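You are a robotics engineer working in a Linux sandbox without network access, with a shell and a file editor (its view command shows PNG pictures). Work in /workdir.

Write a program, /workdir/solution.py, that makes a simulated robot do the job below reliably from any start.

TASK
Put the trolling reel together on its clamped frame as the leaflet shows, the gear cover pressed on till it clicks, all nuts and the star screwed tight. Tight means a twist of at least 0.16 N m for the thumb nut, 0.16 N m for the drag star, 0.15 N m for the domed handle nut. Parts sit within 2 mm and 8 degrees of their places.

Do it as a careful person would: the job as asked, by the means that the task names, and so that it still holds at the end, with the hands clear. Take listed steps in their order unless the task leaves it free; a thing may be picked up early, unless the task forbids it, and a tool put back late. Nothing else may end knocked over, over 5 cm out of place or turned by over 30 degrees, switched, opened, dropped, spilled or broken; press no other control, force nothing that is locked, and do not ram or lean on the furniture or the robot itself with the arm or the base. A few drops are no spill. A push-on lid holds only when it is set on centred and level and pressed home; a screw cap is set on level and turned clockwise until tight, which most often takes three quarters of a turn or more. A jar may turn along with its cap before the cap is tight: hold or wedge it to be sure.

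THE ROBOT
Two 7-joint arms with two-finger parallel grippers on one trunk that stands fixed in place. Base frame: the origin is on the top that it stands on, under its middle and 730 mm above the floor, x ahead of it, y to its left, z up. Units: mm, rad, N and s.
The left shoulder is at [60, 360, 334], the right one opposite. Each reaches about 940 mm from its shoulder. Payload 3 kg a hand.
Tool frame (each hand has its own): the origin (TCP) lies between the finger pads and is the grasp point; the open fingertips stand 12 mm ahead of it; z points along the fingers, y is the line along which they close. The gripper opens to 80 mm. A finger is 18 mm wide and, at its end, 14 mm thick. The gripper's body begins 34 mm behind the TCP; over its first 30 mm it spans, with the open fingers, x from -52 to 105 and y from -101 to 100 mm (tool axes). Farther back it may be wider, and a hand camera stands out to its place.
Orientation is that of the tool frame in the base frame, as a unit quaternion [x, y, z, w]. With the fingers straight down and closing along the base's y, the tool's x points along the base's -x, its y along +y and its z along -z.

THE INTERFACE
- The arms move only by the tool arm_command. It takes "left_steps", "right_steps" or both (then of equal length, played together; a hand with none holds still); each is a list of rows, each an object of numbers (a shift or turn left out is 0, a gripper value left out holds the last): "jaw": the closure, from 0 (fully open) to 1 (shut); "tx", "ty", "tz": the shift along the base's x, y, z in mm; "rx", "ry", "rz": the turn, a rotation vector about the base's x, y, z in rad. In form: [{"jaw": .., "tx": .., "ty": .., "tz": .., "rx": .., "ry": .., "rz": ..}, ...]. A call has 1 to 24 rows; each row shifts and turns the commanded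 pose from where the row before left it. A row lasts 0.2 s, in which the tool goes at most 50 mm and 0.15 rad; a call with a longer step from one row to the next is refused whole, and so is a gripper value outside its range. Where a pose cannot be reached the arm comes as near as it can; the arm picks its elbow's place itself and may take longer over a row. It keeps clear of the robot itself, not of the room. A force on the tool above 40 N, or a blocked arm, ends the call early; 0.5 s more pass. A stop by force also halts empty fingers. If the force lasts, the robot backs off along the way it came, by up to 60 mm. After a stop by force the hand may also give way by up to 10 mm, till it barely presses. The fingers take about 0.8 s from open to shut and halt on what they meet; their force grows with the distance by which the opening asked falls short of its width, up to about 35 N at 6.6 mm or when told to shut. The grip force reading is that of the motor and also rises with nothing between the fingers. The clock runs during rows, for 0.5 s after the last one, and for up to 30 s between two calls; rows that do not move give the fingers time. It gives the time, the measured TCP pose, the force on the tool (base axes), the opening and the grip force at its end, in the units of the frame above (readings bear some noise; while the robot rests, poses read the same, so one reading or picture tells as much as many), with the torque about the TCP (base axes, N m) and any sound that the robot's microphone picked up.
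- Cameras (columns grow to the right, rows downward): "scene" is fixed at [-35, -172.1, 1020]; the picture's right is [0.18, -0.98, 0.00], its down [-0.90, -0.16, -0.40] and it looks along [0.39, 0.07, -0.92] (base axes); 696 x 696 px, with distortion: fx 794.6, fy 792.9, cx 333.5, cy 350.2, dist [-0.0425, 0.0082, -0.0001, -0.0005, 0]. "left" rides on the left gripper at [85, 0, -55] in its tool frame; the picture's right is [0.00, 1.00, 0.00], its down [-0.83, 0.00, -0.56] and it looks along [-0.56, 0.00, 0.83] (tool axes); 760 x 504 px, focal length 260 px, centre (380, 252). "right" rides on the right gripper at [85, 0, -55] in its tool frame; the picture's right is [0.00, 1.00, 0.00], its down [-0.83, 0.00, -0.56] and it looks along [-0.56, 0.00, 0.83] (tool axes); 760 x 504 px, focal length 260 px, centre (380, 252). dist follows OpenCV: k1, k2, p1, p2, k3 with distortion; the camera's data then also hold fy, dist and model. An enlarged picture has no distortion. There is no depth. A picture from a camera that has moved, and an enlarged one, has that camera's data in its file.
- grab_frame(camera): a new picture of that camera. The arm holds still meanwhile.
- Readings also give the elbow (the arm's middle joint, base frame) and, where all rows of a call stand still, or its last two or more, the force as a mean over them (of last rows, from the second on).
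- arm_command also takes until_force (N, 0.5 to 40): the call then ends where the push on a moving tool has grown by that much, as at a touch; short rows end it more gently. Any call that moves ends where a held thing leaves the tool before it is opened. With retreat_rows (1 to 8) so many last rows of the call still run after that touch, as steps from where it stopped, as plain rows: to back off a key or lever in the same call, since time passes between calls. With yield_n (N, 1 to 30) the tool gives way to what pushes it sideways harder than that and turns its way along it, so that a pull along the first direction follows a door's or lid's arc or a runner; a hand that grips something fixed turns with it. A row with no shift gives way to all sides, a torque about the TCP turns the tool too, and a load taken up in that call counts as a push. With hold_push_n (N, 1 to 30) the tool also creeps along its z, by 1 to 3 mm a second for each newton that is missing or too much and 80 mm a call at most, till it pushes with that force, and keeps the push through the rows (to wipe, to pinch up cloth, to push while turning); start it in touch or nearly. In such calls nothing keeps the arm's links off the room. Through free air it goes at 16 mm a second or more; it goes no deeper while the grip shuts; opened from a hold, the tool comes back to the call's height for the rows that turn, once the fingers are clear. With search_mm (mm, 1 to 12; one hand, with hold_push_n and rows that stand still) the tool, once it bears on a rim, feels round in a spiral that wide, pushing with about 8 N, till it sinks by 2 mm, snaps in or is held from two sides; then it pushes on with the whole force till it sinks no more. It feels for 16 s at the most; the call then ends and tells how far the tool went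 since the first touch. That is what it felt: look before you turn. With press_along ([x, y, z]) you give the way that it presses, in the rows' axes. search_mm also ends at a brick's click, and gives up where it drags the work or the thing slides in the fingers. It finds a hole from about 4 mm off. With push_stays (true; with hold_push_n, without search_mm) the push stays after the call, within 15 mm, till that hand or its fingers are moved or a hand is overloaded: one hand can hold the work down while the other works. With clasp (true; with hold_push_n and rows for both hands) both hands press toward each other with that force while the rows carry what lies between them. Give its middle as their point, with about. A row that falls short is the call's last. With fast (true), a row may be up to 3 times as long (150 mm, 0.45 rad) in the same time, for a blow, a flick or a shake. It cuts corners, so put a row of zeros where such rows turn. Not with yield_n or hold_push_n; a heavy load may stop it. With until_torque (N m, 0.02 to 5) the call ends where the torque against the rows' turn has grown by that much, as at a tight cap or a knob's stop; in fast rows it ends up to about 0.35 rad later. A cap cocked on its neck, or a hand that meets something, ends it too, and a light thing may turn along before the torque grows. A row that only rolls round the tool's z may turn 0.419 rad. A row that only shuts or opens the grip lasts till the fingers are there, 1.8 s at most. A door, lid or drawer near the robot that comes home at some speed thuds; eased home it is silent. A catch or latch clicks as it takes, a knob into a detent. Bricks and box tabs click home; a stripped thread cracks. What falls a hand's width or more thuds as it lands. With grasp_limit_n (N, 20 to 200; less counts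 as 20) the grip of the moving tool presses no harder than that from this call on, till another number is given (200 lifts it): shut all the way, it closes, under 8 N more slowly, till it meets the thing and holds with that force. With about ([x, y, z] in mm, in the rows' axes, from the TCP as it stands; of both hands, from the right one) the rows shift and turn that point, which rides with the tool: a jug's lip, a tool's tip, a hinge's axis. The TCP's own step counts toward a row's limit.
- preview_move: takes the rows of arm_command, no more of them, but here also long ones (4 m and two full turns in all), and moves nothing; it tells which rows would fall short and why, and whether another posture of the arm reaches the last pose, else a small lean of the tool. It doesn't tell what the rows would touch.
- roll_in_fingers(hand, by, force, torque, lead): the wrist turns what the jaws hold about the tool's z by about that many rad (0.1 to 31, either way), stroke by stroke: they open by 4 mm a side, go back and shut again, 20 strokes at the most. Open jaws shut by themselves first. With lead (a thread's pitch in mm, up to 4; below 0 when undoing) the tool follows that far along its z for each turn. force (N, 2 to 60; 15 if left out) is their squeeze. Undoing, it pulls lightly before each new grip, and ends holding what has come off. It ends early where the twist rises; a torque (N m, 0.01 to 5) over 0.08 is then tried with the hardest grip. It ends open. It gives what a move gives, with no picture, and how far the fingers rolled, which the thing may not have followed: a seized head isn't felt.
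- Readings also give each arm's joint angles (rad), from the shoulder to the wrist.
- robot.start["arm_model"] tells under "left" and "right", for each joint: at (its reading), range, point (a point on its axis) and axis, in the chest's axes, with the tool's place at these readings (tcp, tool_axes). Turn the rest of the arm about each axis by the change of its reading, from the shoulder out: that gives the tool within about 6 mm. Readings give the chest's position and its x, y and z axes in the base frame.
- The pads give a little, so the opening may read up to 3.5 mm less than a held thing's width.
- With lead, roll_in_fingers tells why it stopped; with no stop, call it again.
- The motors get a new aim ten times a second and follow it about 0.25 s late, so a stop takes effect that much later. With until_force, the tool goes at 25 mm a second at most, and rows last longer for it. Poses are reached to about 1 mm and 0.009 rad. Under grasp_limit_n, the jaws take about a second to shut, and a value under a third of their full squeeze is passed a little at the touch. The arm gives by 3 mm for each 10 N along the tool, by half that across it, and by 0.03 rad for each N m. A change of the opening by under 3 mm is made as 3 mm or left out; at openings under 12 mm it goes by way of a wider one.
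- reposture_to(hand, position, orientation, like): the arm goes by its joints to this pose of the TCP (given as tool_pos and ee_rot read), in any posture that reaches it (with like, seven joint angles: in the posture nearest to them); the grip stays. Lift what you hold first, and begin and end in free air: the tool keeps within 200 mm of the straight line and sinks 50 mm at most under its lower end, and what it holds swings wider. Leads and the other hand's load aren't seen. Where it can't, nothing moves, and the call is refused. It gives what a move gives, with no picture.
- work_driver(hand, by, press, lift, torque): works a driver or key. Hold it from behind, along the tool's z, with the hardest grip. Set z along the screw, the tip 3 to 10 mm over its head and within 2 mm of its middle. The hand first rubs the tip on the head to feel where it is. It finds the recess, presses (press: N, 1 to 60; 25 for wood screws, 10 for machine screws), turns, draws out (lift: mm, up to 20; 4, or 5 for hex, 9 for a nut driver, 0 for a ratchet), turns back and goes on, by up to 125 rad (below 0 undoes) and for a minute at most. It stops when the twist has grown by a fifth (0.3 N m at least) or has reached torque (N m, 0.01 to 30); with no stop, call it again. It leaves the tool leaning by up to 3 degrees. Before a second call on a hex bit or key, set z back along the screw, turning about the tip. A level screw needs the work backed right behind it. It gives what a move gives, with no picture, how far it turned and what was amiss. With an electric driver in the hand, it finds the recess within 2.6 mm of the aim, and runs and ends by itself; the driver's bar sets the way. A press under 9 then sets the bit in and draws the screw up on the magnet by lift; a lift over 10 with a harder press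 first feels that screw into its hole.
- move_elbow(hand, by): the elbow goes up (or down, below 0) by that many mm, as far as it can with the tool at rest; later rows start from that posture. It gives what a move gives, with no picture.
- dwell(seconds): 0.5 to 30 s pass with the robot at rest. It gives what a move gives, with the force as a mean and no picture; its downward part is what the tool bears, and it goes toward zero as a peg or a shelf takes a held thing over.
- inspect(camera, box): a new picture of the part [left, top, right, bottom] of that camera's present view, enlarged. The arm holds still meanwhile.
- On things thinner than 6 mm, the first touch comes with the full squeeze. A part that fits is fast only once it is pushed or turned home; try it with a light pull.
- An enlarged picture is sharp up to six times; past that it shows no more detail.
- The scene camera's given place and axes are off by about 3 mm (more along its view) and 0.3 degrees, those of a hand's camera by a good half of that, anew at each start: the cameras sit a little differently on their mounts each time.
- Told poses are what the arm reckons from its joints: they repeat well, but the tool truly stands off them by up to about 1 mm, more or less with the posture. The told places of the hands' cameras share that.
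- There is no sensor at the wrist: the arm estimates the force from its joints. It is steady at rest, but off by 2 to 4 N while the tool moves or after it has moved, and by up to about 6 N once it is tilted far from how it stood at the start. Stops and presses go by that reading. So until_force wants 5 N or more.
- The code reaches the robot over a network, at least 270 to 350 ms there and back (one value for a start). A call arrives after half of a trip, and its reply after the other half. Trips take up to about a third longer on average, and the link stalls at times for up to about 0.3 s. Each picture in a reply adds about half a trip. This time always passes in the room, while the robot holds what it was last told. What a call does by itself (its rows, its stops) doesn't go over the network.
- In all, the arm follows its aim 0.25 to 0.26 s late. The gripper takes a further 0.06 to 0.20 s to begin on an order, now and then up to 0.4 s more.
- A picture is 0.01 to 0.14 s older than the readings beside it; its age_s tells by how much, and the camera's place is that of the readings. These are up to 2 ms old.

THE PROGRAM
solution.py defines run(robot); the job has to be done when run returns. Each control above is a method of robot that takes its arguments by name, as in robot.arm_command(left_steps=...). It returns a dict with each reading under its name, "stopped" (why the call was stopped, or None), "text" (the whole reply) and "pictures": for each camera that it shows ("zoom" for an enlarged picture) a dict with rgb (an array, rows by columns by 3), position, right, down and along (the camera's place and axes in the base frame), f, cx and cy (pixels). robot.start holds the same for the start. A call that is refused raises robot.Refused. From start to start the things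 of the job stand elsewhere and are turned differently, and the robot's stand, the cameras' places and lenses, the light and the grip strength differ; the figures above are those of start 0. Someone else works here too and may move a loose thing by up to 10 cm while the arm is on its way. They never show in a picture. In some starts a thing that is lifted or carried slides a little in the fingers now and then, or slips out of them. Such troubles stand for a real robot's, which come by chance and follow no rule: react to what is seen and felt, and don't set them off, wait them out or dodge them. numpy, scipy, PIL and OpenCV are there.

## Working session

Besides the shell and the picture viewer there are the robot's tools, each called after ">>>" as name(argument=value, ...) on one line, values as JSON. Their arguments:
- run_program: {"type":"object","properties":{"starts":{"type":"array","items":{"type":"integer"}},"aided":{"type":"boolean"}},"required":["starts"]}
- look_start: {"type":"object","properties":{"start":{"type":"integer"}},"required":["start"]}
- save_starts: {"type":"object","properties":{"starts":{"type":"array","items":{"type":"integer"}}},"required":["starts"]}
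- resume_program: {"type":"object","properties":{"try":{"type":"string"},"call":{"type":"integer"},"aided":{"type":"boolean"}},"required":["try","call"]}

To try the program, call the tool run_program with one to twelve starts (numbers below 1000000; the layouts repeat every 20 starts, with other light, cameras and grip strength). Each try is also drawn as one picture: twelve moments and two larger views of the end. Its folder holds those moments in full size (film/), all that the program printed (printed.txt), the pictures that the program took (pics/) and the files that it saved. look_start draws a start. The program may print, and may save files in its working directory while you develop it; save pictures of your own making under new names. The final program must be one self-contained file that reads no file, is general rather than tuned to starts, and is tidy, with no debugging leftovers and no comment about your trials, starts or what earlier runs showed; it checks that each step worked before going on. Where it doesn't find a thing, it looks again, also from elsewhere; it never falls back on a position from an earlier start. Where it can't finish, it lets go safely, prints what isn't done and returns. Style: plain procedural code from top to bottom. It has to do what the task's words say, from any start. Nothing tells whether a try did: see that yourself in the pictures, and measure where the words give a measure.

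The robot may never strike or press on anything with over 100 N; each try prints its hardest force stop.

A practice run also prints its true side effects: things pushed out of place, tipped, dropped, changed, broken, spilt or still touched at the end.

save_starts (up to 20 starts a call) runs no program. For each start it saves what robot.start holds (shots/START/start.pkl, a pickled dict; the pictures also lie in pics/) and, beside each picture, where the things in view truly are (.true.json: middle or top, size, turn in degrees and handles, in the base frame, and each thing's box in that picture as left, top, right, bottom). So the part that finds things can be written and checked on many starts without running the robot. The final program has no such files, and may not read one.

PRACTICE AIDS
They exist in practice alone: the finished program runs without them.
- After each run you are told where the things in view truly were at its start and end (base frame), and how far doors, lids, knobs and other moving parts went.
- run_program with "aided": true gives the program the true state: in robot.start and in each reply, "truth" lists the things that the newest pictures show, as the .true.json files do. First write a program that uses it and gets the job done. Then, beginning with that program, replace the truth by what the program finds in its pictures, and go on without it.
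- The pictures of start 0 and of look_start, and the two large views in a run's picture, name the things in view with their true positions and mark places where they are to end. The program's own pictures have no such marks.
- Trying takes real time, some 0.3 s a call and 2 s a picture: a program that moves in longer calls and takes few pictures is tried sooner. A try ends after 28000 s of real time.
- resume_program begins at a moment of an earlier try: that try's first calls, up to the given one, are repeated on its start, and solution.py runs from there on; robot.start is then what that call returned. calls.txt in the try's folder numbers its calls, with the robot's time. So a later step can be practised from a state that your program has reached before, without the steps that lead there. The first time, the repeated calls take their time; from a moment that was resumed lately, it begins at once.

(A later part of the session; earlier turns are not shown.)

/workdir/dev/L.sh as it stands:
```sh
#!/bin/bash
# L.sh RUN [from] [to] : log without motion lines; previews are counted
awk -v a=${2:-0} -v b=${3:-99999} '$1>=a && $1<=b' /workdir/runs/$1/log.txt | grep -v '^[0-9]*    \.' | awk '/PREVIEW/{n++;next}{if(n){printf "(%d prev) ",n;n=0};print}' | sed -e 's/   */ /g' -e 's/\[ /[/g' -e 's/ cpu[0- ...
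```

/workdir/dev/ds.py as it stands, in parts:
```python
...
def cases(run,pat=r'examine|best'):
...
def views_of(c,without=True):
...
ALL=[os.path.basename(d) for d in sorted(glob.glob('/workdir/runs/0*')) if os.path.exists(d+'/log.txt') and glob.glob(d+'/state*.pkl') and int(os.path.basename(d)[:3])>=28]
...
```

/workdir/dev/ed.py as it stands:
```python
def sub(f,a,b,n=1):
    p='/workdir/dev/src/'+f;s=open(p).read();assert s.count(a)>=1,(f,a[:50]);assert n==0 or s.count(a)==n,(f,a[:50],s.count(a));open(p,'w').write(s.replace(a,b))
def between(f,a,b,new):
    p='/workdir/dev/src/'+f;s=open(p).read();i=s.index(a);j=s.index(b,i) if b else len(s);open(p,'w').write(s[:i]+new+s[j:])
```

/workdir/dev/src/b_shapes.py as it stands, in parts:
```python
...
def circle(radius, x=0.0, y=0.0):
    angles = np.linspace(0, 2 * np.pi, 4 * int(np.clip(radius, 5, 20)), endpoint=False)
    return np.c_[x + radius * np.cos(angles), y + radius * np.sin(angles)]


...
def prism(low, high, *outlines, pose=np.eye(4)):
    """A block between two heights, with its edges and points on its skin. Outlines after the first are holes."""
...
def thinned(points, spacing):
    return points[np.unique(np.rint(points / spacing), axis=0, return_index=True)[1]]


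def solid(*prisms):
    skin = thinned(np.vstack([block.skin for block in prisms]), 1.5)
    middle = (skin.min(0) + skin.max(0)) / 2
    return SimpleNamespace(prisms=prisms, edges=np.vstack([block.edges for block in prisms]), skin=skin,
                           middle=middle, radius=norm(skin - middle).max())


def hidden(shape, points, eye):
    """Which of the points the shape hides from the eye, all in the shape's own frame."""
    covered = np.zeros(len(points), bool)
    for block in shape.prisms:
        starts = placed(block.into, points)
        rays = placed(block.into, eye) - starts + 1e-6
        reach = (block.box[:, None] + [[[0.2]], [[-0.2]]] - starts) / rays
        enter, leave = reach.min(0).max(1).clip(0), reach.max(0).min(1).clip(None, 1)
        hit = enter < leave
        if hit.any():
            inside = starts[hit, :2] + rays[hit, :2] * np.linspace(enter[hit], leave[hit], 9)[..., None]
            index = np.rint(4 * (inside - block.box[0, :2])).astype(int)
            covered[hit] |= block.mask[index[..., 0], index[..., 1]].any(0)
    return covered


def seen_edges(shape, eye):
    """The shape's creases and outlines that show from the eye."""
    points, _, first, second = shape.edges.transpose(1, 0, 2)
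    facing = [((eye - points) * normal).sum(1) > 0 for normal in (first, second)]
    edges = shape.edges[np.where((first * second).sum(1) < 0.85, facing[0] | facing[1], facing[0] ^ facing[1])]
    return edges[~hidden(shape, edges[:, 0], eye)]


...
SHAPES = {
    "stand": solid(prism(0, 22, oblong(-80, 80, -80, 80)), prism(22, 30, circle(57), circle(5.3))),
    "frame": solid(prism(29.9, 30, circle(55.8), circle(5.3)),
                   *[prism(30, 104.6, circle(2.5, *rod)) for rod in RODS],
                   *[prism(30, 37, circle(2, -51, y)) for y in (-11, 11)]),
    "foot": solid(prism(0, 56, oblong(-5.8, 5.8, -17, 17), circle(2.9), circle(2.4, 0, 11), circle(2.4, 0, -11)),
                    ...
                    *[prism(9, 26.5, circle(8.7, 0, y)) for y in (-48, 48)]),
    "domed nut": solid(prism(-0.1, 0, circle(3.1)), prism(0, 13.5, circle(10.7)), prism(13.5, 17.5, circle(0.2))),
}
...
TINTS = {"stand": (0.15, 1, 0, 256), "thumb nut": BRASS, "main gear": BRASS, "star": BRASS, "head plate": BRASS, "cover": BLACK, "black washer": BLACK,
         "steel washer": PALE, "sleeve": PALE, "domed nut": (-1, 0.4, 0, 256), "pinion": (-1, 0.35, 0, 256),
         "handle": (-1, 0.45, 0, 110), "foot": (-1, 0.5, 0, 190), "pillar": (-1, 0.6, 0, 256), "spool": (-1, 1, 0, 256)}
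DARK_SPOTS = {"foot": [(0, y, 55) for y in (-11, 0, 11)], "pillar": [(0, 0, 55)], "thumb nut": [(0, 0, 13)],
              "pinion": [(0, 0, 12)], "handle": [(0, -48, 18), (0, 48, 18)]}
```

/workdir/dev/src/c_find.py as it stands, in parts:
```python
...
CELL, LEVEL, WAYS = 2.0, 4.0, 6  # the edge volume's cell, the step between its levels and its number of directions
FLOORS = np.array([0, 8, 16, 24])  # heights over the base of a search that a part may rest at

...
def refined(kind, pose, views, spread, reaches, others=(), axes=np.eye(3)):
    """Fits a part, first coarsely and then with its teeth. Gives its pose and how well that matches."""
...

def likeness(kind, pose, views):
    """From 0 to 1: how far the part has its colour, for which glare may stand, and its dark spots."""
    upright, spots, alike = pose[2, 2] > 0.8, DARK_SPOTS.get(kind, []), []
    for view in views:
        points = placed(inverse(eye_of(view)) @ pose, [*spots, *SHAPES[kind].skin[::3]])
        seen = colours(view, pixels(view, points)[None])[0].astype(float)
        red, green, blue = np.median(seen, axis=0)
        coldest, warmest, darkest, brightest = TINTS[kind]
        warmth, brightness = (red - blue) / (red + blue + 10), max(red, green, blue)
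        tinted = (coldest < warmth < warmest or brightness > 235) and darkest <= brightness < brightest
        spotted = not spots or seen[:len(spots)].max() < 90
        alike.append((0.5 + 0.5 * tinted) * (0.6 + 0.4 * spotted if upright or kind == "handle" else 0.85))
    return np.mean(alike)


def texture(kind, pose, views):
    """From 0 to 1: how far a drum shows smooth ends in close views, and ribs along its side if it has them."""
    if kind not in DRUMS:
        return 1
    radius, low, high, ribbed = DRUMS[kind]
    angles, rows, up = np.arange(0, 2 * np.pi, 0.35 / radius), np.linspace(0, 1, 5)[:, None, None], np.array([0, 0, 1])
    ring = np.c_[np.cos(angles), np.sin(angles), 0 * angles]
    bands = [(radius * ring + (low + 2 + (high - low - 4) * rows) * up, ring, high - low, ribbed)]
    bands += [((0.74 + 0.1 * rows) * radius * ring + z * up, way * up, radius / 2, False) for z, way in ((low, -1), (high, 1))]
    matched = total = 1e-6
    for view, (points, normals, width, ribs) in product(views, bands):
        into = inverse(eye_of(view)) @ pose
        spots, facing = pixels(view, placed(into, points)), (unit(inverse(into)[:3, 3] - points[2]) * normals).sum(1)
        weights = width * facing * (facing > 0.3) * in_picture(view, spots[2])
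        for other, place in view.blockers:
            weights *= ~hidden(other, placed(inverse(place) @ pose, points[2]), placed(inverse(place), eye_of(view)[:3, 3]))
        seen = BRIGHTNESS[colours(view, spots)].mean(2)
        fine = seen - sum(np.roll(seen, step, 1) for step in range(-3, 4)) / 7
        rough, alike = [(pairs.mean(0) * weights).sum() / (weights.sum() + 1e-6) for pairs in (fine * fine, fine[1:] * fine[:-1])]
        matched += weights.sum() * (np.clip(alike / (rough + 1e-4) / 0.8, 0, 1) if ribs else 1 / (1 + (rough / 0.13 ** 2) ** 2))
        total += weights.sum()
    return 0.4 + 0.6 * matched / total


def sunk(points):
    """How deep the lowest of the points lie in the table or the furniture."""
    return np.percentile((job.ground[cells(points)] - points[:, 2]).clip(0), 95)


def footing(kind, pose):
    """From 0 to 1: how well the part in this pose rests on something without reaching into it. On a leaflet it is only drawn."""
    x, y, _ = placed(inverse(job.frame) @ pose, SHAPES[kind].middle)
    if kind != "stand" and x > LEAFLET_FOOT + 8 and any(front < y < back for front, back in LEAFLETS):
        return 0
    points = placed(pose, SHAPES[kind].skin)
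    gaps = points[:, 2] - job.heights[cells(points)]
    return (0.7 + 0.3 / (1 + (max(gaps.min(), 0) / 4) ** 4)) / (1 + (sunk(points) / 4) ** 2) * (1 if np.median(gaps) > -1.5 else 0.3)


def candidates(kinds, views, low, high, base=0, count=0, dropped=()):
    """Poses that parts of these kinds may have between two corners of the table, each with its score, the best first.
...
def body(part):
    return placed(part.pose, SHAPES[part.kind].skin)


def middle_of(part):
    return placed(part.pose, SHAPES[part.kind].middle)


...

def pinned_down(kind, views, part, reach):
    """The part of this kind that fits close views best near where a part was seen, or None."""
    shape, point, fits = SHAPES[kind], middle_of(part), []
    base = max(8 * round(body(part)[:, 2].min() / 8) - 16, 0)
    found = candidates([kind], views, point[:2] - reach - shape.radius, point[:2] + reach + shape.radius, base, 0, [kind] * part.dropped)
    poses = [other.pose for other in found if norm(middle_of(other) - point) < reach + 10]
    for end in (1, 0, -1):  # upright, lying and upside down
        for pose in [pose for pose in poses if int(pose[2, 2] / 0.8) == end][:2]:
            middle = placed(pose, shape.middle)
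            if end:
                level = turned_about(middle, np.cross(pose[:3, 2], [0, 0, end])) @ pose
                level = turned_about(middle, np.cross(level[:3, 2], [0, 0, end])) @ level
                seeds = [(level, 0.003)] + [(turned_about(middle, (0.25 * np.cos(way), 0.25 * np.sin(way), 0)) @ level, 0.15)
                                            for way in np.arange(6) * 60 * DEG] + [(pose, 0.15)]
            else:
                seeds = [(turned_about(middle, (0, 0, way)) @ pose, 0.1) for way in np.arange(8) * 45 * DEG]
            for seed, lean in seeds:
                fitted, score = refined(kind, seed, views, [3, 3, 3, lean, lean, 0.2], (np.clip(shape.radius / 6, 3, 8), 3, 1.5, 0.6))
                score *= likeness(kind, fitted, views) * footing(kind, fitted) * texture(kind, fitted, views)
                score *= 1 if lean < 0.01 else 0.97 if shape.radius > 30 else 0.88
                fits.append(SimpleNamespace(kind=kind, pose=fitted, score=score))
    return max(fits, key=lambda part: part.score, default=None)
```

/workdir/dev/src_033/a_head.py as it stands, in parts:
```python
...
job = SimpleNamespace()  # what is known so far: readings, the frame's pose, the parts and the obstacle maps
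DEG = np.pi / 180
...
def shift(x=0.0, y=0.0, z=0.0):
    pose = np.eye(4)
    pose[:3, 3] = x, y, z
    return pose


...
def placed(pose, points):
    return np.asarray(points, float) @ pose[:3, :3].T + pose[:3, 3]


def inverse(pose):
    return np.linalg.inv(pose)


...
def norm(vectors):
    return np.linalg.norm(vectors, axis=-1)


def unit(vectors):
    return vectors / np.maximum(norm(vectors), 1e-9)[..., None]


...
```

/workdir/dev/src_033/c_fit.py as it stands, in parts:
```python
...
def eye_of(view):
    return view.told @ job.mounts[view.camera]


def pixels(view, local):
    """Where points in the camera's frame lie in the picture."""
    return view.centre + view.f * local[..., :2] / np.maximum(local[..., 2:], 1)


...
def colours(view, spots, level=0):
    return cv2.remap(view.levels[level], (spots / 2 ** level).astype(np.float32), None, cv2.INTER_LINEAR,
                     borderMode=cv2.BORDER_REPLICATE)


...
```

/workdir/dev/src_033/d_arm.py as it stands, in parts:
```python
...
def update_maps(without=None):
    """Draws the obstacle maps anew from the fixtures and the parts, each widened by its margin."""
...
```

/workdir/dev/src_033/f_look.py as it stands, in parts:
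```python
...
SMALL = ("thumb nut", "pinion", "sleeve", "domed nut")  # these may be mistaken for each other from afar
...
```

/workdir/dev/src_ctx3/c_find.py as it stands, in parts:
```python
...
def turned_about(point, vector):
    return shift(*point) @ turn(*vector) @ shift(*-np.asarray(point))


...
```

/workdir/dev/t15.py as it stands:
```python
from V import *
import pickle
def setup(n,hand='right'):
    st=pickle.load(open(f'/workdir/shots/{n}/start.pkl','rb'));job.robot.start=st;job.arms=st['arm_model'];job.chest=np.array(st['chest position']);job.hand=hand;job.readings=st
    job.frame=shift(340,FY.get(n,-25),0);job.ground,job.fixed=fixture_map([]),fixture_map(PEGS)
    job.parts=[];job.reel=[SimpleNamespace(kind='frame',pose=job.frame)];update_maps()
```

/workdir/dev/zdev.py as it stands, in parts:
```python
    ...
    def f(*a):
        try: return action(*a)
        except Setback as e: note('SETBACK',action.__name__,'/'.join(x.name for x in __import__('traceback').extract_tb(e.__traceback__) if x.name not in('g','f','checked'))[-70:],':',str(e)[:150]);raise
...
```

```bash
cd /workdir; W=170 dev/L.sh 033_start118 | grep -n -i -E "domed|survey|hunt|Setback" | cut -c1-190 | head -50; cat dev/zdev.py
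```

```text
4:155 survey spool(419,-318)0.69 cover(466,-51)0.72 head(437,-192)0.59 handle(220,-108)0.53 star(330,-261)0.59 steel(289,136)0.63 thumb(205,-5)0.64 thumb(479,20)0.64 thumb(
145:2066 SETBACK do_step do_step/bring/<genexpr>/fetch/examine : the handle is not where it was seen
147:(1 prev) 2145 survey handle(432,-394)0.24
151:2190 SETBACK do_step do_step/bring/<genexpr>/fetch/examine : the handle is not where it was seen
153:2248 survey handle(412,-210)0.24
162:2333 == STEP 16 domed nut call 1026
163:2333 SETBACK do_step do_step/bring : the domed nut was not found
165:2386 survey domed(381,-393)0.22
167:2404 hunt domed nut at[340. -26. 0.] True [401.1 -63. 33.4]up1.0 0.44 TRUTH thumb nut[289.0, -25.0, 101.0]y45.0t0; thumb nut[349.0, -75.0, 101.0]y178.0t0; thumb nut[349.0
168:2404 plan_for domed nut NONE
169:2448 best domed nut [394.1 -71.3 34.4] y55.4 t89.9 0.60 o58
170:2448 SETBACK do_step do_step/bring/<genexpr>/fetch/examine : the domed nut is not where it was seen
172:(1 prev) 2506 survey domed(380,-393)0.17
174:2523 hunt domed nut at[340. -26. 0.] True [370.8 21.8 161.6]up0.9 0.36 TRUTH thumb nut[289.0, -25.0, 101.0]y45.0t0; thumb nut[349.0, -75.0, 101.0]y178.0t0; thumb nut[349.
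175:2523 plan_for domed nut right yaw345 pitch-30 open36 cost5.4 spotNone
176:2541 best domed nut [379.6 -5.1 146. ] y-0.0 t55.9 0.66 o59
177:2541 SETBACK do_step do_step/bring/<genexpr>/fetch/examine : the domed nut is not where it was seen
179:2601 survey domed(380,-393)0.48
181:2619 hunt domed nut at[340. -26. 0.] True [380.2 -392.5 9.7]up-0.9 0.48 TRUTH thumb nut[289.0, -25.0, 101.0]y45.0t0; thumb nut[349.0, -75.0, 101.0]y178.0t0; thumb nut[349
182:2619 plan_for domed nut NONE
183:2649 best domed nut [380.9 -391.7 3.5] y88.3 t16.0 0.65 o60
184:2649 SETBACK do_step do_step/bring/<genexpr>/fetch/examine : the domed nut is not where it was seen
186:2704 survey domed(522,-218)0.21
188:2720 hunt domed nut at[340. -26. 0.] True [371. -71.7 154.7]up-0.9 0.30 TRUTH thumb nut[289.0, -25.0, 101.0]y45.0t0; thumb nut[349.0, -75.0, 101.0]y178.0t0; thumb nut[349
189:2720 plan_for domed nut right yaw30 pitch-132 open36 cost15.8 spot[167.4 143.3 15.2]
190:2736 best domed nut [369.8 -71.9 143.4] y-0.8 t6.3 0.54 o61
191:2736 SETBACK do_step do_step/bring/<genexpr>/fetch/examine : the domed nut is not where it was seen
193:2781 survey domed(524,-206)0.17
195:2797 hunt domed nut at[340. -26. 0.] True [370.8 -68.7 171.8]up0.9 0.29 TRUTH thumb nut[289.0, -25.0, 101.0]y45.0t0; thumb nut[349.0, -75.0, 101.0]y178.0t0; thumb nut[349
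196:2797 plan_for domed nut right yaw0 pitch-20 open36 cost6.8 spotNone
197:2814 best domed nut [365. -58. 178.3] y0.7 t88.4 0.55 o62
198:2814 SETBACK do_step do_step/bring/<genexpr>/fetch/examine : the domed nut is not where it was seen
200:2884 survey domed(523,-213)0.16
202:2900 hunt domed nut at[340. -26. 0.] True [375.9 -42.4 144. ]up0.7 0.27 TRUTH thumb nut[289.0, -25.0, 101.0]y45.0t0; thumb nut[349.0, -75.0, 101.0]y178.0t0; thumb nut[349
203:2900 plan_for domed nut NONE
204:2928 best domed nut [351.5 -73. 129.1] y0.2 t6.0 0.63 o63
205:2928 SETBACK do_step do_step/bring/<genexpr>/fetch/examine : the domed nut is not where it was seen
207:2979 survey domed(524,-207)0.19
209:2997 hunt domed nut at[340. -26. 0.] False [524.2 -206.9 20.7]up0.6 0.19 TRUTH thumb nut[289.0, -25.0, 101.0]y45.0t0; thumb nut[349.0, -75.0, 101.0]y178.0t0; thumb nut[34
210:2997 plan_for domed nut left yaw180 pitch30 open29 cost16.8 spotNone
211:3033 best domed nut [536.1 -191.7 35.3] y-84.1 t86.8 0.62 o64
212:3033 SETBACK do_step do_step/bring/<genexpr>/fetch/examine : the domed nut is not where it was seen
214:3103 survey domed(524,-226)0.14
216:3118 hunt domed nut at[340. -26. 0.] False [523.7 -226. 29. ]up-0.6 0.14 TRUTH thumb nut[289.0, -25.0, 101.0]y45.0t0; thumb nut[349.0, -75.0, 101.0]y178.0t0; thumb nut[34
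217:3118 plan_for domed nut left yaw180 pitch105 open36 cost22.1 spot[413.1 -220.1 18.7]
218:3158 best domed nut [538.3 -244.3 35.4] y47.0 t89.1 0.56 o65
219:3158 SETBACK do_step do_step/bring/<genexpr>/fetch/examine : the domed nut is not where it was seen
221:(1 prev) 3224 survey domed(522,-241)0.12
223:3243 hunt domed nut at[340. -26. 0.] True [348.9 -76.2 105.2]up1.0 0.25 TRUTH thumb nut[289.0, -25.0, 101.0]y45.0t0; thumb nut[349.0, -75.0, 101.0]y178.0t0; thumb nut[349
224:3243 plan_for domed nut left yaw345 pitch20 open36 cost20.5 spotNone


# ======== dev logging
import time as _t
_log=open('log.txt','w',buffering=1);_T0=_t.time();np.set_printoptions(precision=1,suppress=True,linewidth=200)
def note(*a): print('%.0f'%job.readings.get('clock',0),*a,file=_log)
def _ps(p): return f"{p[:3,3]} y{np.arctan2(-p[0,1],p[1,1])/DEG:.1f} t{np.arccos(min(1,abs(p[2,2])))/DEG:.1f}"
_call=call
_calls=[0];_truth={}
def call(name,**g):
    _calls[0]+=1
    try: r=_call(name,**g)
    except Setback as e: note('  REFUSED',name,g.get('position'),str(e)[:230]);raise
    try:
        for t in r.get('truth') or []: _truth[(t['name'],*np.round(np.array(t['centre'])/60).astype(int))]=t
    except Exception as e: note('truth?',e,str(r.get('truth'))[:200])
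    if name=='preview_move' and 'fall short' in r['text']: note('  PREVIEW',job.hand[0],_ps(job.aim),r['text'][:200].replace('\n',' '))
    if name=='roll_in_fingers': note('   . roll',_ps(tool()),'w',reading('grip_width'),r['stopped'],r.get('fingers rolled'),r.get('strokes'))
    if name in('arm_command','move_elbow'):
        ex=' | '.join(l[:150] for l in r['text'].split('\n') if not l.startswith(('clock','left_','right_','chest','left j','right j','stops so far')))
        opt=' '.join(f'{k[:9]}={v}' for k,v in g.items() if k in('until_force','until_torque','hold_push_n','search_mm'))
        note('   .',job.hand[0],name[:3],opt,_ps(tool()),'F',reading('ft_force'),'Tz%.2f'%reading('torque')[2],'w',reading('grip_width'),'q3 %.2f q7 %.2f'%tuple(reading('joint angles')[[2,6]]),ex.replace('hand out of reach, approached as far as the arm can','OOR').replace('the force on the tool changed by as much as was asked','UF').replace('the commanded pose','~'))
    return r
_n=[0]
def _ov(view,shape,pose,others=(),size=330):
    into=inverse(eye_of(view))@pose
    u=pixels(view,placed(into,shape.skin));c=(u.min(0)+u.max(0))/2;h=np.ptp(u,axis=0).max()/2*1.3+15
    s=size/2/h;M=np.array([[s,0,size/2-s*c[0]],[0,s,size/2-s*c[1]]])
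    im=cv2.warpAffine(view.levels[0][...,::-1],M,(size,size),flags=cv2.INTER_LINEAR)
    im=(255*(im/255.)**.7).astype(np.uint8)
    for p in pixels(view,placed(into,edges_in(view,shape,pose,others)[:,0])): cv2.circle(im,tuple(np.rint((M@[*p,1])*8).astype(int)),8,(0,255,0),-1,cv2.LINE_AA,3)
    return im
_last=[]
_refined=refined
def refined(kind,pose,views,spread,reaches,others=(),axes=np.eye(3)):
    r=_refined(kind,pose,views,spread,reaches,others,axes);_last.append((kind,r[0],r[1],views,others));return r
def _save(tag,kind,pose,views,others=()):
    _n[0]+=1;im=np.hstack([_ov(v,SHAPES[kind],pose,others) for v in views[:3]]);cv2.putText(im,f'{_n[0]} {tag} {kind}',(2,14),0,.5,(255,255,0),1)
    cv2.imwrite(f'o{_n[0]:03d}_{tag}.jpg',im);return f'o{_n[0]}'
def _tr(f): return ' '.join(f"{t['name']}{t['centre']}y{t.get('yaw')}t{t.get('tilt')};" for t in _truth.values() if f(t))
def _wrap(name,after=None):
    f=globals()[name]
    def g(*a,**k):
        if name in('survey','check_seat','hunt'): _truth.clear()
        _last.clear();t=_t.process_time();pre=job.held.grip.copy() if job.held else None
        try: r=f(*a,**k)
        except Setback as e:
            if _last and name in('examine','take'):
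                b=max([l for l in _last if l[0]==_last[0][0]],key=lambda l:l[2]);note('  best',b[0],_ps(b[1]),'%.2f'%b[2],_save('fail',b[0],b[1],b[3],b[4]))
            raise
        if after: note(name,after(r,a,pre),'cpu%.1f'%(_t.process_time()-t))
        _last.clear();return r
    g.__name__=name;globals()[name]=g
def _ex(r,a,pre):
    p=a[0];sc={}
    for l in _last: sc[l[0]]=max(sc.get(l[0],0),round(float(l[2]),2))
    return f"{p.kind}{'*'*p.dropped} {_ps(p.pose)} up{p.pose[2,2]:.1f} {sc} {_save('ex',p.kind,p.pose,r)} "+_tr(lambda t:t.get('tilt',0)>5 and norm(np.array(t['centre'])-middle_of(p))<12)
def _sl(r,a,pre):
    k=job.held.part.kind;d=pre@inverse(job.held.grip);d=inverse(job.held.grip)@inverse(inverse(pre));b=max(_last[-60:],key=lambda l:l[2])
    e=difference(inverse(pre),inverse(job.held.grip));eb=difference(tool()@inverse(pre),b[1]);R=tool()[:3,:3].T
    return f"{k} {r} d{e[0]} r{e[1]/DEG} tight{max(l[2] for l in _last[:-60]):.2f} loose{b[2]:.2f} d{R@eb[0]} r{R@eb[1]/DEG} {_save('held',k,tool()@inverse(job.held.grip),_last[0][3])}"
def _seen(r,a,pre):
    b=[l for l in _last if l[1] is r[0]][0];o=[l[2] for l in _last if abs(l[1][2,3]-b[1][2,3])>1.5]
    return f"{a[0].kind} off{b[1][:3,3]-a[0].seat[:3,3]} {_ps(b[1])} s{b[2]:.2f} next{max(o+[0]):.2f} {_save('seen',b[0],b[1],b[3],b[4])} "+_tr(lambda t:norm(np.array(t['centre'])-placed(b[1],SHAPES[b[0]].middle))<5)
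_wrap('examine',_ex);_wrap('has_slid',_sl);_wrap('seen_on_reel',_seen)
_wrap('take',lambda r,a,p:f"{a[0].kind} hover{_last[0][2]:.2f} all{_last[1][2]:.2f} d{_last[1][1][:3,3]-a[0].pose[:3,3]} w{reading('grip_width')}/{a[1].width:.1f}")
_wrap('plan_for',lambda r,a,p:f"{a[0].kind} "+(f"{r.hand} yaw{r.yaw} pitch{r.pitch} open{r.opening} cost{r.cost:.1f} spot{None if r.spot is None else r.spot[:3,3]}" if r else 'NONE'))
_wrap('find_frame',lambda r,a,p:_ps(r)+str([round(float(l[2]),2) for l in _last]))
_wrap('calibrate',lambda r,a,p:f"{job.hand} {_ps(r[0])} mount{job.mounts[job.hand][:3,3]} s{agreement(SHAPES['frame'],r[0],r[1],.5):.2f}")
_wrap('survey',lambda r,a,p:' '.join(f"{q.kind.split()[0]}({middle_of(q)[0]:.0f},{middle_of(q)[1]:.0f}){q.score:.2f}" for q in job.parts)+'\n%.0f   TRUTH '%job.readings['clock']+_tr(lambda t:t.get('tilt',0)>5))
_wrap('screw',lambda r,a,p:f"{a[0].kind} {job.hand} pitch{a[1].pitch/DEG:.0f} sweep{a[1].sweep/DEG:.0f} tight={r}")
_wrap('hunt',lambda r,a,p:f"{a[0]} at{a[1]} {r} "+' '.join(f"{middle_of(q)}up{q.pose[2,2]:.1f} {q.score:.2f}" for q in job.parts if q.kind==a[0])+' TRUTH '+_tr(lambda t:a[0].split()[-1] in t['name']))
_wrap('do_step',lambda r,a,p:f"DONE {a[0].kind} real{_t.time()-_T0:.0f}")
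_att=attempt
def attempt(action,*g):
    def f(*a):
        try: return action(*a)
        except Setback as e: note('SETBACK',action.__name__,'/'.join(x.name for x in __import__('traceback').extract_tb(e.__traceback__) if x.name not in('g','f','checked'))[-70:],':',str(e)[:150]);raise
    return _att(f,*g)
_wrap('check_seat');_wrap('recover',lambda r,a,p:f"lost{job.lost}");_wrap('make_room',lambda r,a,p:a[0].kind);_wrap('set_aside',lambda r,a,p:f"{job.parts[-1].kind} {_ps(job.parts[-1].pose)}")
# stress: drop parts on purpose now and then, and leave out the screwing
_rs=np.random.RandomState(0);_STRESS={}
_take=take
def take(part,way,views):
    _take(part,way,views)
    if _rs.rand()<_STRESS.get('drop',0)/2: play(rows_down(-_rs.uniform(5,50),48));_drop()
def _drop():
    note('DROP ON PURPOSE',job.held.part.kind,tool()[:3,3]);play([jaw_row(reading('grip_width')+12),{}]);play(rows_down(-10,10)+[jaw_row(0)]);raise Setback('dropped on purpose')
_travel=travel
def travel(goal,opening=None):
    if job.held and _STRESS and _rs.rand()<_STRESS.get('drop',0)/2:
        s=tool();load=placed(inverse(job.held.grip),thinned(SHAPES[job.held.part.kind].skin,3));P=route(s,goal,reading('grip_width'),load);k=_rs.randint(1,len(P)+1)
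        checked(play([row for pair in zip([s]+P[:k],P[:k]) for row in rows_between(*pair)]));_drop()
    return _travel(goal,opening)
_tighten=tighten
def tighten(step):
    if _STRESS.get('quick') and step.kind!='star': return
    return _tighten(step)

import pickle as _pk
_KEEP=('hand','frame','parts','reel','failures','barred','mistakes','surveys','stale','mounts','biases','arms','chest','hard_places','lost','dropped')
_steps=[]
_ls=leaflet_steps
def leaflet_steps():
    if not _steps: _steps.extend(_ls())
    return _steps
_persist=persist
_skip=[0]
def persist(action,*g,**k):
    nm='ready' if action is get_ready else 'step' if action is do_step else 'other'
    if _skip[0] and nm=='ready':
        import glob;d=min((_pk.load(open(f,'rb')) for f in glob.glob('/workdir/dev/resume/*.pkl')),key=lambda d:abs(d['readings']['clock']-job.robot.start['clock']))
        note('RESUME',d['n'],d['readings']['clock'],job.robot.start['clock']);vars(job).update(d['job']);_steps.extend(d['steps'][:d['n']]+_ls()[d['n']:]);_skip[0]=d['n'];_calls[0]=d['calls']
        real=job.robot;job.robot=type('P',(),{'start':d['start'],'__getattr__':lambda s,k:getattr(real,k)})()
        job.readings=real.start if 'left_tool_pos' in real.start else d['readings'];job.unseen=0;set_frame(job.frame);return True
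    if nm=='step':
        n=[s is g[0] for s in _steps].index(True)
        if n<_skip[0]: return True
        st={'pictures':{k:{**v,'rgb':np.zeros((*v['rgb'].shape[:2],0))} for k,v in job.robot.start['pictures'].items()}}
        _pk.dump(dict(job={k:getattr(job,k) for k in _KEEP},steps=_steps,n=n,calls=_calls[0],start=st,readings={k:v for k,v in job.readings.items() if k!='pictures'}),open(f'state{n:02d}_{_calls[0]}.pkl','wb'))
        note('== STEP',n,g[0].kind,'call',_calls[0])
    elif action is clear_the_way and _skip[0]>=4: return True
    return _persist(action,*g,**k)
_run=run
def run(robot):
    if robot.start.get('clock',1)>0:
        _skip[0]=1;robot.start.setdefault('arm_model',None);robot.start.setdefault('chest position',[0,0,0])
    _rs.seed(int(np.sum(robot.start['pictures']['left']['rgb'][::9,::9],dtype=np.int64))%99991 if 'left' in robot.start.get('pictures',{}) else 0)
    try: _run(robot)
    finally:
        import resource;note('END real%.0f cpu%.0f mem%d'%(_t.time()-_T0,_t.process_time(),resource.getrusage(0).ru_maxrss//1024))
```

```bash
cd /workdir/dev; export OMP_NUM_THREADS=1; cat > /tmp/e.py <<'E'
from ed import *
between('b_shapes','def solid(*prisms):','def hidden(','''def solid(*prisms, dome=None):
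    """A shape made of prisms. A dome is given by its radius and the heights of its rim and top; it has no creases."""
    edges = np.vstack([block.edges for block in prisms])
    if dome:
        radius, low, high = dome
        prisms += (prism(low, (low + high) / 2, circle(0.72 * radius)), prism(low, high, circle(1)))
    skin = thinned(np.vstack([block.skin for block in prisms]), 1.5)
    middle = (skin.min(0) + skin.max(0)) / 2
    return SimpleNamespace(prisms=prisms, edges=edges, dome=dome, skin=skin, middle=middle, radius=norm(skin - middle).max())


''')
sub('b_shapes','''def seen_edges(shape, eye):''','''def dome_outline(radius, low, high, eye):
    """The pieces of edge along which a dome stands out against what lies behind it."""
    ball = (radius ** 2 / (high - low) + high - low) / 2
    middle, angles = np.array([0, 0, high - ball]), np.arange(0, 2 * np.pi, 1.5 / ball)[:, None]
    sight = unit(eye - middle)
    across = unit(np.cross(sight, [0, 0, 1]))
    normals = np.cos(angles) * across + np.sin(angles) * np.cross(sight, across)
    edges = np.stack([middle + ball * normals, 1.5 * np.cross(sight, normals), normals, normals], 1)
    return edges[edges[:, 0, 2] > low + 0.5]


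def seen_edges(shape, eye):''')
sub('b_shapes','''    return edges[~hidden(shape, edges[:, 0], eye)]''','''    edges = edges[~hidden(shape, edges[:, 0], eye)]
    return np.vstack([edges, dome_outline(*shape.dome, eye)]) if shape.dome else edges''')
sub('b_shapes','''prism(0, 13.5, circle(10.7)), prism(13.5, 17.5, circle(0.2))),''','''prism(0, 13.5, circle(10.7)), dome=(10, 13.5, 17.5)),''')
sub('b_shapes','''DARK_SPOTS = {"foot": [(0, y, 55) for y in (-11, 0, 11)], "pillar": [(0, 0, 55)], "thumb nut": [(0, 0, 13)],
              "pinion": [(0, 0, 12)], "handle": [(0, -48, 18), (0, 48, 18)]}''','''DARK_SPOTS = {"foot": [(0, y, 55) for y in (-11, 0, 11)], "pillar": [(0, 0, 55)], "thumb nut": [(0, 0, 13), (0, 0, 1)],
              "pinion": [(0, 0, 12), (0, 0, 2)], "handle": [(0, -48, 18), (0, 48, 18)], "domed nut": [(0, 0, 1)]}''')
between('c_find','def likeness(','def texture(','''def likeness(kind, pose, views):
    """From 0 to 1: how far the part has its colour, for which glare may stand, and the dark spots on the end that shows."""
    shape, alike = SHAPES[kind], []
    for view in views:
        into = inverse(eye_of(view)) @ pose
        end = unit(inverse(into)[:3, 3] - shape.middle)[2]
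        spots = [spot for spot in DARK_SPOTS.get(kind, []) if kind == "handle" or end * np.sign(spot[2] - shape.middle[2]) > 0.5]
        seen = colours(view, pixels(view, placed(into, [*spots, *shape.skin[::3]]))[None])[0].astype(float)
        red, green, blue = np.median(seen, axis=0)
        coldest, warmest, darkest, brightest = TINTS[kind]
        warmth, brightness = (red - blue) / (red + blue + 10), max(red, green, blue)
        tinted = np.clip(1 + 6 * min(warmth - coldest, warmest - warmth), brightness > 235, 1) * (darkest <= brightness < brightest)
        spotted = 0.6 + 0.4 * (seen[:len(spots)].max() < 90) if spots else 1 if pose[2, 2] > 0.8 else 0.85
        alike.append((0.5 + 0.5 * tinted) * spotted)
    return np.mean(alike)


''')
i=open('src/c_find.py').read();i=i[:i.index('def pinned_down')]
open('src/c_find.py','w').write(i+'''def judged(kind, seed, views, lean):
    """The part as fitted to close views from the seed, with its score. A pose that is let to lean scores less than a level one."""
    radius = SHAPES[kind].radius
    pose, score = refined(kind, seed, views, [3, 3, 3, lean, lean, max(lean, 0.2)], (np.clip(radius / 6, 3, 8), 3, 1.5, 0.6))
    score *= likeness(kind, pose, views) * footing(kind, pose) * texture(kind, pose, views)
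    return SimpleNamespace(kind=kind, pose=pose, score=score * (1 if lean < 0.01 else 0.97 if radius > 30 else 0.88))


def pinned_down(kind, views, part, reach):
    """The part of this kind that fits close views best near where a part was seen.

    As long as none fits well, the best fits are shaken about at random and fitted again.
    """
    shape, point, chance = SHAPES[kind], middle_of(part), np.random.default_rng(0)
    base = max(8 * round(body(part)[:, 2].min() / 8) - 16, 0)
    found = candidates([kind], views, point[:2] - reach - shape.radius, point[:2] + reach + shape.radius, base, 0, [kind] * part.dropped)
    poses = [other.pose for other in found if norm(middle_of(other) - point) < reach + 10]
    fits = [judged(kind, part.pose, views, 0.15)]
    for end in (1, 0, -1):  # upright, lying and upside down
        for pose in [pose for pose in poses if int(pose[2, 2] / 0.8) == end][:2]:
            middle = placed(pose, shape.middle)
            if end:
                level = turned_about(middle, np.cross(pose[:3, 2], [0, 0, end])) @ pose
                level = turned_about(middle, np.cross(level[:3, 2], [0, 0, end])) @ level
                seeds = [(level, 0.003)] + [(turned_about(middle, (0.25 * np.cos(way), 0.25 * np.sin(way), 0)) @ level, 0.15)
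                                            for way in np.arange(6) * 60 * DEG] + [(pose, 0.15)]
            else:
                seeds = [(turned_about(middle, (0, 0, way)) @ pose, 0.1) for way in np.arange(8) * 45 * DEG]
            fits += [judged(kind, seed, views, lean) for seed, lean in seeds]
    for spin, move in [(2, 3), (0.5, 3), (2, 1), (0.15, 1.5)] * int(750 / shape.radius):
        fits.sort(key=lambda other: -other.score)
        if fits[0].score < SURE:
            other = fits[int(chance.random() ** 3 * min(len(fits), 20))]
            shaken = shift(*chance.normal(0, move, 3)) @ turned_about(middle_of(other), chance.normal(0, spin, 3))
            fits.append(judged(kind, shaken @ other.pose, views, 0.3))
    return max(fits, key=lambda other: other.score)
''')
sub('c_find','''FLOORS = np.array''','''SURE = 0.72  # a close fit with this score leaves no doubt
FLOORS = np.array''')
E
python3 /tmp/e.py; cat ed.py; python3 t51.py 118o60 116o71 116o78 116o89 109o29 69o24 100o37 60o23
```

```text
def sub(f,a,b,n=1):
    p='/workdir/dev/src/'+f;s=open(p).read();assert s.count(a)>=1,(f,a[:50]);assert n==0 or s.count(a)==n,(f,a[:50],s.count(a));open(p,'w').write(s.replace(a,b))
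def between(f,a,b,new):
    p='/workdir/dev/src/'+f;s=open(p).read();i=s.index(a);j=s.index(b,i) if b else len(s);open(p,'w').write(s[:i]+new+s[j:])
t60o23 thumb nut 0.48 ag0.75 lk1.00 tx1.00 ft0.73 t5 [85. 40.  4.] | was True 5.2 [] 1s
t69o24 thumb nut 0.21 ag0.59 lk0.85 tx0.49 ft1.00 t92 [380. 257.  11.] | was True 89.4 [('379.0, 251.0, 11.0', '90')] 1s
100o37 pinion 0.50 ag1.00 lk0.50 tx1.00 ft1.00 t0 [249. 118.  15.] | was False 0.3 [] 2s
109o29 thumb nut 0.30 ag0.42 lk0.85 tx0.97 ft1.00 t86 [379. 253.  12.] | was True 88.9 [('379.0, 251.0, 11.0', '90')] 1s
116o71 domed nut 0.40 ag0.54 lk0.85 tx1.00 ft1.00 t105 [ 150. -135.   10.] | was True 0.0 [('146.0, -135.0, 11.0', '90')] 1s
116o78 domed nut 0.36 ag0.62 lk0.85 tx0.79 ft1.00 t75 [ 522. -247.   19.] | was False 58.2 [] 2s
116o89 domed nut 0.48 ag0.78 lk0.85 tx0.99 ft0.83 t59 [ 524. -246.   16.] | was False 59.1 [] 2s
118o60 domed nut 0.32 ag0.59 lk0.75 tx0.82 ft1.00 t30 [ 381. -393.   11.] | was False 16.0 [] 3sTraceback (most recent call last):
  File "/tmp/e.py", line 1, in <module>
    from ed import *
ModuleNotFoundError: No module named 'ed'
```

View /workdir/v/a.png

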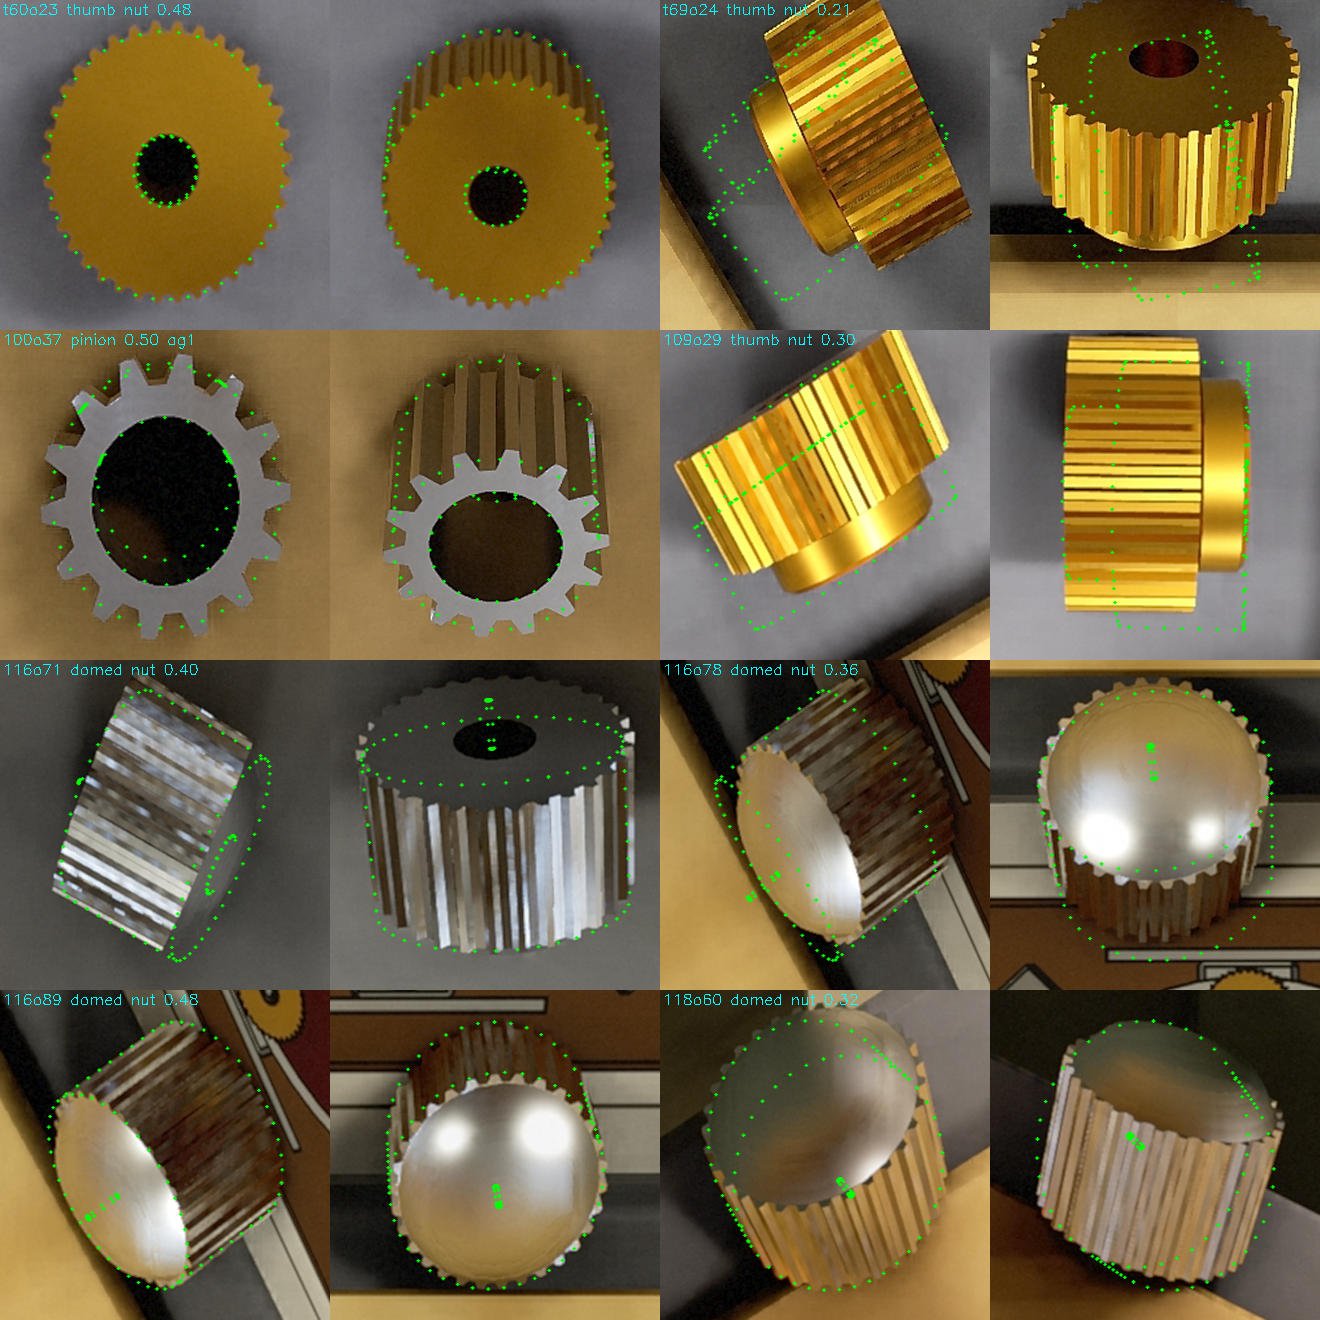

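```bash
cd /workdir/dev; export OMP_NUM_THREADS=1; sed -i "s/sub('b_shapes'/sub('b_shapes.py'/; s/between('b_shapes'/between('b_shapes.py'/; s/sub('c_find'/sub('c_find.py'/; s/between('c_find'/between('c_find.py'/" /tmp/e.py; PYTHONPATH=. python3 /tmp/e.py && python3 t51.py 118o60 116o71 116o78 116o89 109o29 69o24 100o37 60o23
```

```text
t60o23 thumb nut 0.49 ag0.75 lk1.00 tx1.00 ft0.74 t5 [85. 40.  5.] | was True 5.2 [] 10s
t69o24 thumb nut 0.72 ag0.89 lk0.93 tx1.00 ft1.00 t89 [379. 253.  11.] | was True 89.4 [('379.0, 251.0, 11.0', '90')] 3s
100o37 pinion 0.72 ag1.00 lk0.72 tx1.00 ft1.00 t0 [249. 118.  15.] | was False 0.3 [] 2s
109o29 thumb nut 0.67 ag0.89 lk0.85 tx1.00 ft1.00 t90 [378. 252.  11.] | was True 88.9 [('379.0, 251.0, 11.0', '90')] 10s
116o71 domed nut 0.69 ag0.86 lk0.93 tx0.99 ft1.00 t90 [ 148. -136.   11.] | was True 0.0 [('146.0, -135.0, 11.0', '90')] 10s
116o78 domed nut 0.50 ag0.76 lk0.83 tx0.95 ft0.94 t55 [ 523. -247.   16.] | was False 58.2 [] 11s
116o89 domed nut 0.56 ag0.77 lk0.84 tx0.99 ft0.98 t55 [ 523. -246.   16.] | was False 59.1 [] 8s
118o60 domed nut 0.72 ag0.83 lk0.98 tx1.00 ft1.00 t30 [ 381. -395.   12.] | was False 16.0 [] 11s
```

```bash
cd /workdir/dev; export OMP_NUM_THREADS=1; cat > /tmp/e.py <<'E'
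from ed import *
sub('c_find.py','(1 + (sunk(points) / 4) ** 2)','(1 + (sunk(points) / 4) ** 4)')
sub('b_shapes.py','"domed nut": (-1, 0.4, 0, 256), "pinion": (-1, 0.35, 0, 256)','"domed nut": (-1, 0.45, 0, 256), "pinion": (-1, 0.45, 0, 256)')
E
PYTHONPATH=. python3 /tmp/e.py; cat > t53.py <<'E'
from ds import *
k=int(sys.argv[1]);out=[]
for run in ALL[k::2]:
    for c in cases(run):
        if c.ok and c.tilt<3 and not run.startswith('033') and not c.dropped: continue
        V=views_of(c);eye=[eye_of(v) for v in V]
        A=0;b=0
        for v,e in zip(V,eye):
            d=e[:3,:3]@unit(np.r_[(v.size/2-v.centre)/v.f,1]);P=np.eye(3)-np.outer(d,d);A=A+P;b=b+P@e[:3,3]
        p=np.linalg.solve(A,b);job.parts=[q for q in job.parts if norm(middle_of(q)-p)>30];update_maps()
        part=SimpleNamespace(kind=c.kind,pose=shift(*(p-SHAPES[c.kind].middle)),dropped=c.dropped or not c.ok)
        t=time.time();f=pinned_down(c.kind,V,part,20);t=time.time()-t
        riv=[pinned_down(k,V,part,8) for k in SMALL if c.kind in SMALL and k!=c.kind and .4<f.score<SURE]
        r=max(riv,key=lambda r:r.score,default=None)
        print(f"{run[:3]}_{run.split('start')[1]}o{c.o} {c.kind} ok={c.ok} {f.score:.2f} lk{likeness(c.kind,f.pose,V):.2f} tx{texture(c.kind,f.pose,V):.2f} ft{footing(c.kind,f.pose):.2f} t{np.arccos(f.pose[2,2].clip(-1,1))/DEG:.0f}/{c.tilt:.0f} d{norm(f.pose[:3,3]-c.pos):.1f} {middle_of(f).round()} riv {r and (r.kind,round(float(r.score),2))} {t:.0f}s",flush=True)
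        out.append((run,c.o,f))
pickle.dump(out,open(f'/tmp/t53_{k}.pkl','wb'))
E
for k in 0 1; do python3 t53.py $k > /tmp/t53_$k.txt 2>&1 & done; sleep 570; wc -l /tmp/t53_*.txt
```

```text
   95 /tmp/t53_0.txt
   94 /tmp/t53_1.txt
  189 total
```

```bash
cd /workdir; ls runs/033_start106 | head -30; ls runs/033_start106/film; cat dev/t34.py; W=170 dev/L.sh 033_start106 | cut -c1-200 | head -24
```

```text
calls.txt
film
film.png
log.txt
o001_ex.jpg
o002_held.jpg
o003_ex.jpg
o004_ex.jpg
o005_ex.jpg
o006_ex.jpg
o007_ex.jpg
o008_fail.jpg
o009_ex.jpg
o010_ex.jpg
o011_ex.jpg
o012_held.jpg
o013_ex.jpg
o014_ex.jpg
o015_ex.jpg
o016_ex.jpg
o017_ex.jpg
o018_held.jpg
o019_ex.jpg
o020_ex.jpg
o021_ex.jpg
o022_ex.jpg
o023_ex.jpg
o024_ex.jpg
o025_ex.jpg
o026_ex.jpg
00_0s.png
01_45s.png
02_104s.png
03_150s.png
04_327s.png
05_528s.png
06_862s.png
07_1209s.png
08_1522s.png
09_1790s.png
10_2204s.png
11_2582s.png
from t15 import *
import V
from scipy.spatial.transform import Rotation
def state(run,n,hand):
    s=int(run.split('start')[1]);setup(s%20,hand)
    d=pickle.load(open(sorted(glob.glob(f'/workdir/runs/{run}/state{n:02d}_*.pkl'))[0],'rb'));vars(job).update(d['job']);job.steps=d['steps'];job.hand=hand;job.unseen=0;job.held=None;set_frame(job.frame);job.failures=[]
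def at(p,yaw,pitch,w):
    T=shift(*p)@downward(yaw*DEG,pitch*DEG);j,r=postures(T)
    job.readings={job.hand+'_tool_pos':T[:3,3]-job.biases[job.hand],job.hand+'_ee_rot':Rotation.from_matrix(T[:3,:3]).as_quat(),job.hand+'_joint angles':j[0],job.hand+'_grip_width':w};print('nominal',j.round(2),r,graded(T[None],w)[1]);return T

def rt(S,G,op,load=None):
    t=time.time()
    try: P=route(S,G,op,load);print('  ok',len(P),P[0][:3,3],P[-1][:3,3],'minz',min(p[2,3] for p in P),'%.1fs'%(time.time()-t))
    except Setback as e: print('  FAIL',e,'%.1fs'%(time.time()-t))
route.__globals__['passable_share']=lambda p:1
if __name__=='__main__':
    state('028_start68',5,'left');T=at((235.6,-265,48.1),-29.8,45,80)
    for y in (30,105,210): rt(T,shift(114,-195,40)@downward(y*DEG,(10 if y<200 else -10)*DEG),36)
    state('028_start61',15,'right');T=at((160.1,-45.1,52.5),-61.3,-10,15);job.parts=[p for p in job.parts if p.kind!='handle'];update_maps()
    rt(T,shift(370,-25,180)@downward(90*DEG,-10*DEG),15);rt(T,shift(370,-25,180)@downward(-90*DEG,-10*DEG),15)
26 find_frame [337.8 -423.1 -0. ] y0.1 t0.0[0.45, 0.28, 0.3, 0.27, 0.19]
71 calibrate left [339.4 -424.7 -0. ] y-0.7 t0.0 mount[2.4 1.3 0.1] s0.91
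116 calibrate right [339.4 -424.3 -0. ] y0.2 t0.0 mount[0.8 0.1 -0.3] s0.89
159 survey spool(450,-729)0.74 handle(231,-767)0.66 head(444,-563)0.64 cover(106,-528)0.69 black(349,-299)0.77 pinion(232,-492)0.84 sleeve(149,-638)0.81 star(330,-659)0.5
159 TRUTH
159 plan_for pinion right yaw15 pitch10 open30 cost19.5 spot[300.2 -614.4 8. ]
199 examine pinion [232.2 -491.5 0.4] y5.9 t0.0 up1.0  o1
199 plan_for pinion right yaw30 pitch10 open30 cost19.2 spot[300.2 -614.4 8. ]
234 take pinion hover1.01 all0.99 d[-0. 0.1 -0. ] w14.6/16.4
243 has_slid pinion False d[0.4 -0.8 0.2] r[-0.4 -0.7 1.4] tight0.92 loose0.93 d[1.8 -0.9 -0.5] r[-0.3 0.1 1.5] o2
255 set_aside pinion [300.2 -614.3 8.2] y-74.9 t0.0
255 plan_for domed nut NONE
296 examine domed nut [206.7 -442. 0. ] y3.3 t0.1 up1.0  o3
296 plan_for domed nut NONE
296 == STEP 0 foot call 123
296 plan_for foot right yaw90 pitch58 open44 cost45.1 spot[255.4 -683.2 8. ]
343 examine foot [196.5 -373.9 -0. ] y-79.1 t0.3 up1.0  o4
343 plan_for foot right yaw90 pitch58 open44 cost45.0 spot[255.4 -683.2 8. ]
(1 prev) 343 SETBACK do_step tep/bring/<genexpr>/fetch/take/take/travel/travel/route/passable_share : the hand cannot reach its goal
368 recover lost[]
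368 plan_for foot right yaw90 pitch58 open64 cost40.2 spot[255.4 -683.2 8. ]
424 examine foot [196.7 -373.9 -0. ] y-79.1 t0.1 up1.0  o5
424 plan_for foot right yaw90 pitch52 open64 cost41.1 spot[255.4 -683.2 8. ]
(1 prev) 424 SETBACK do_step tep/bring/<genexpr>/fetch/take/take/travel/travel/route/passable_share : the hand cannot reach its goal
```

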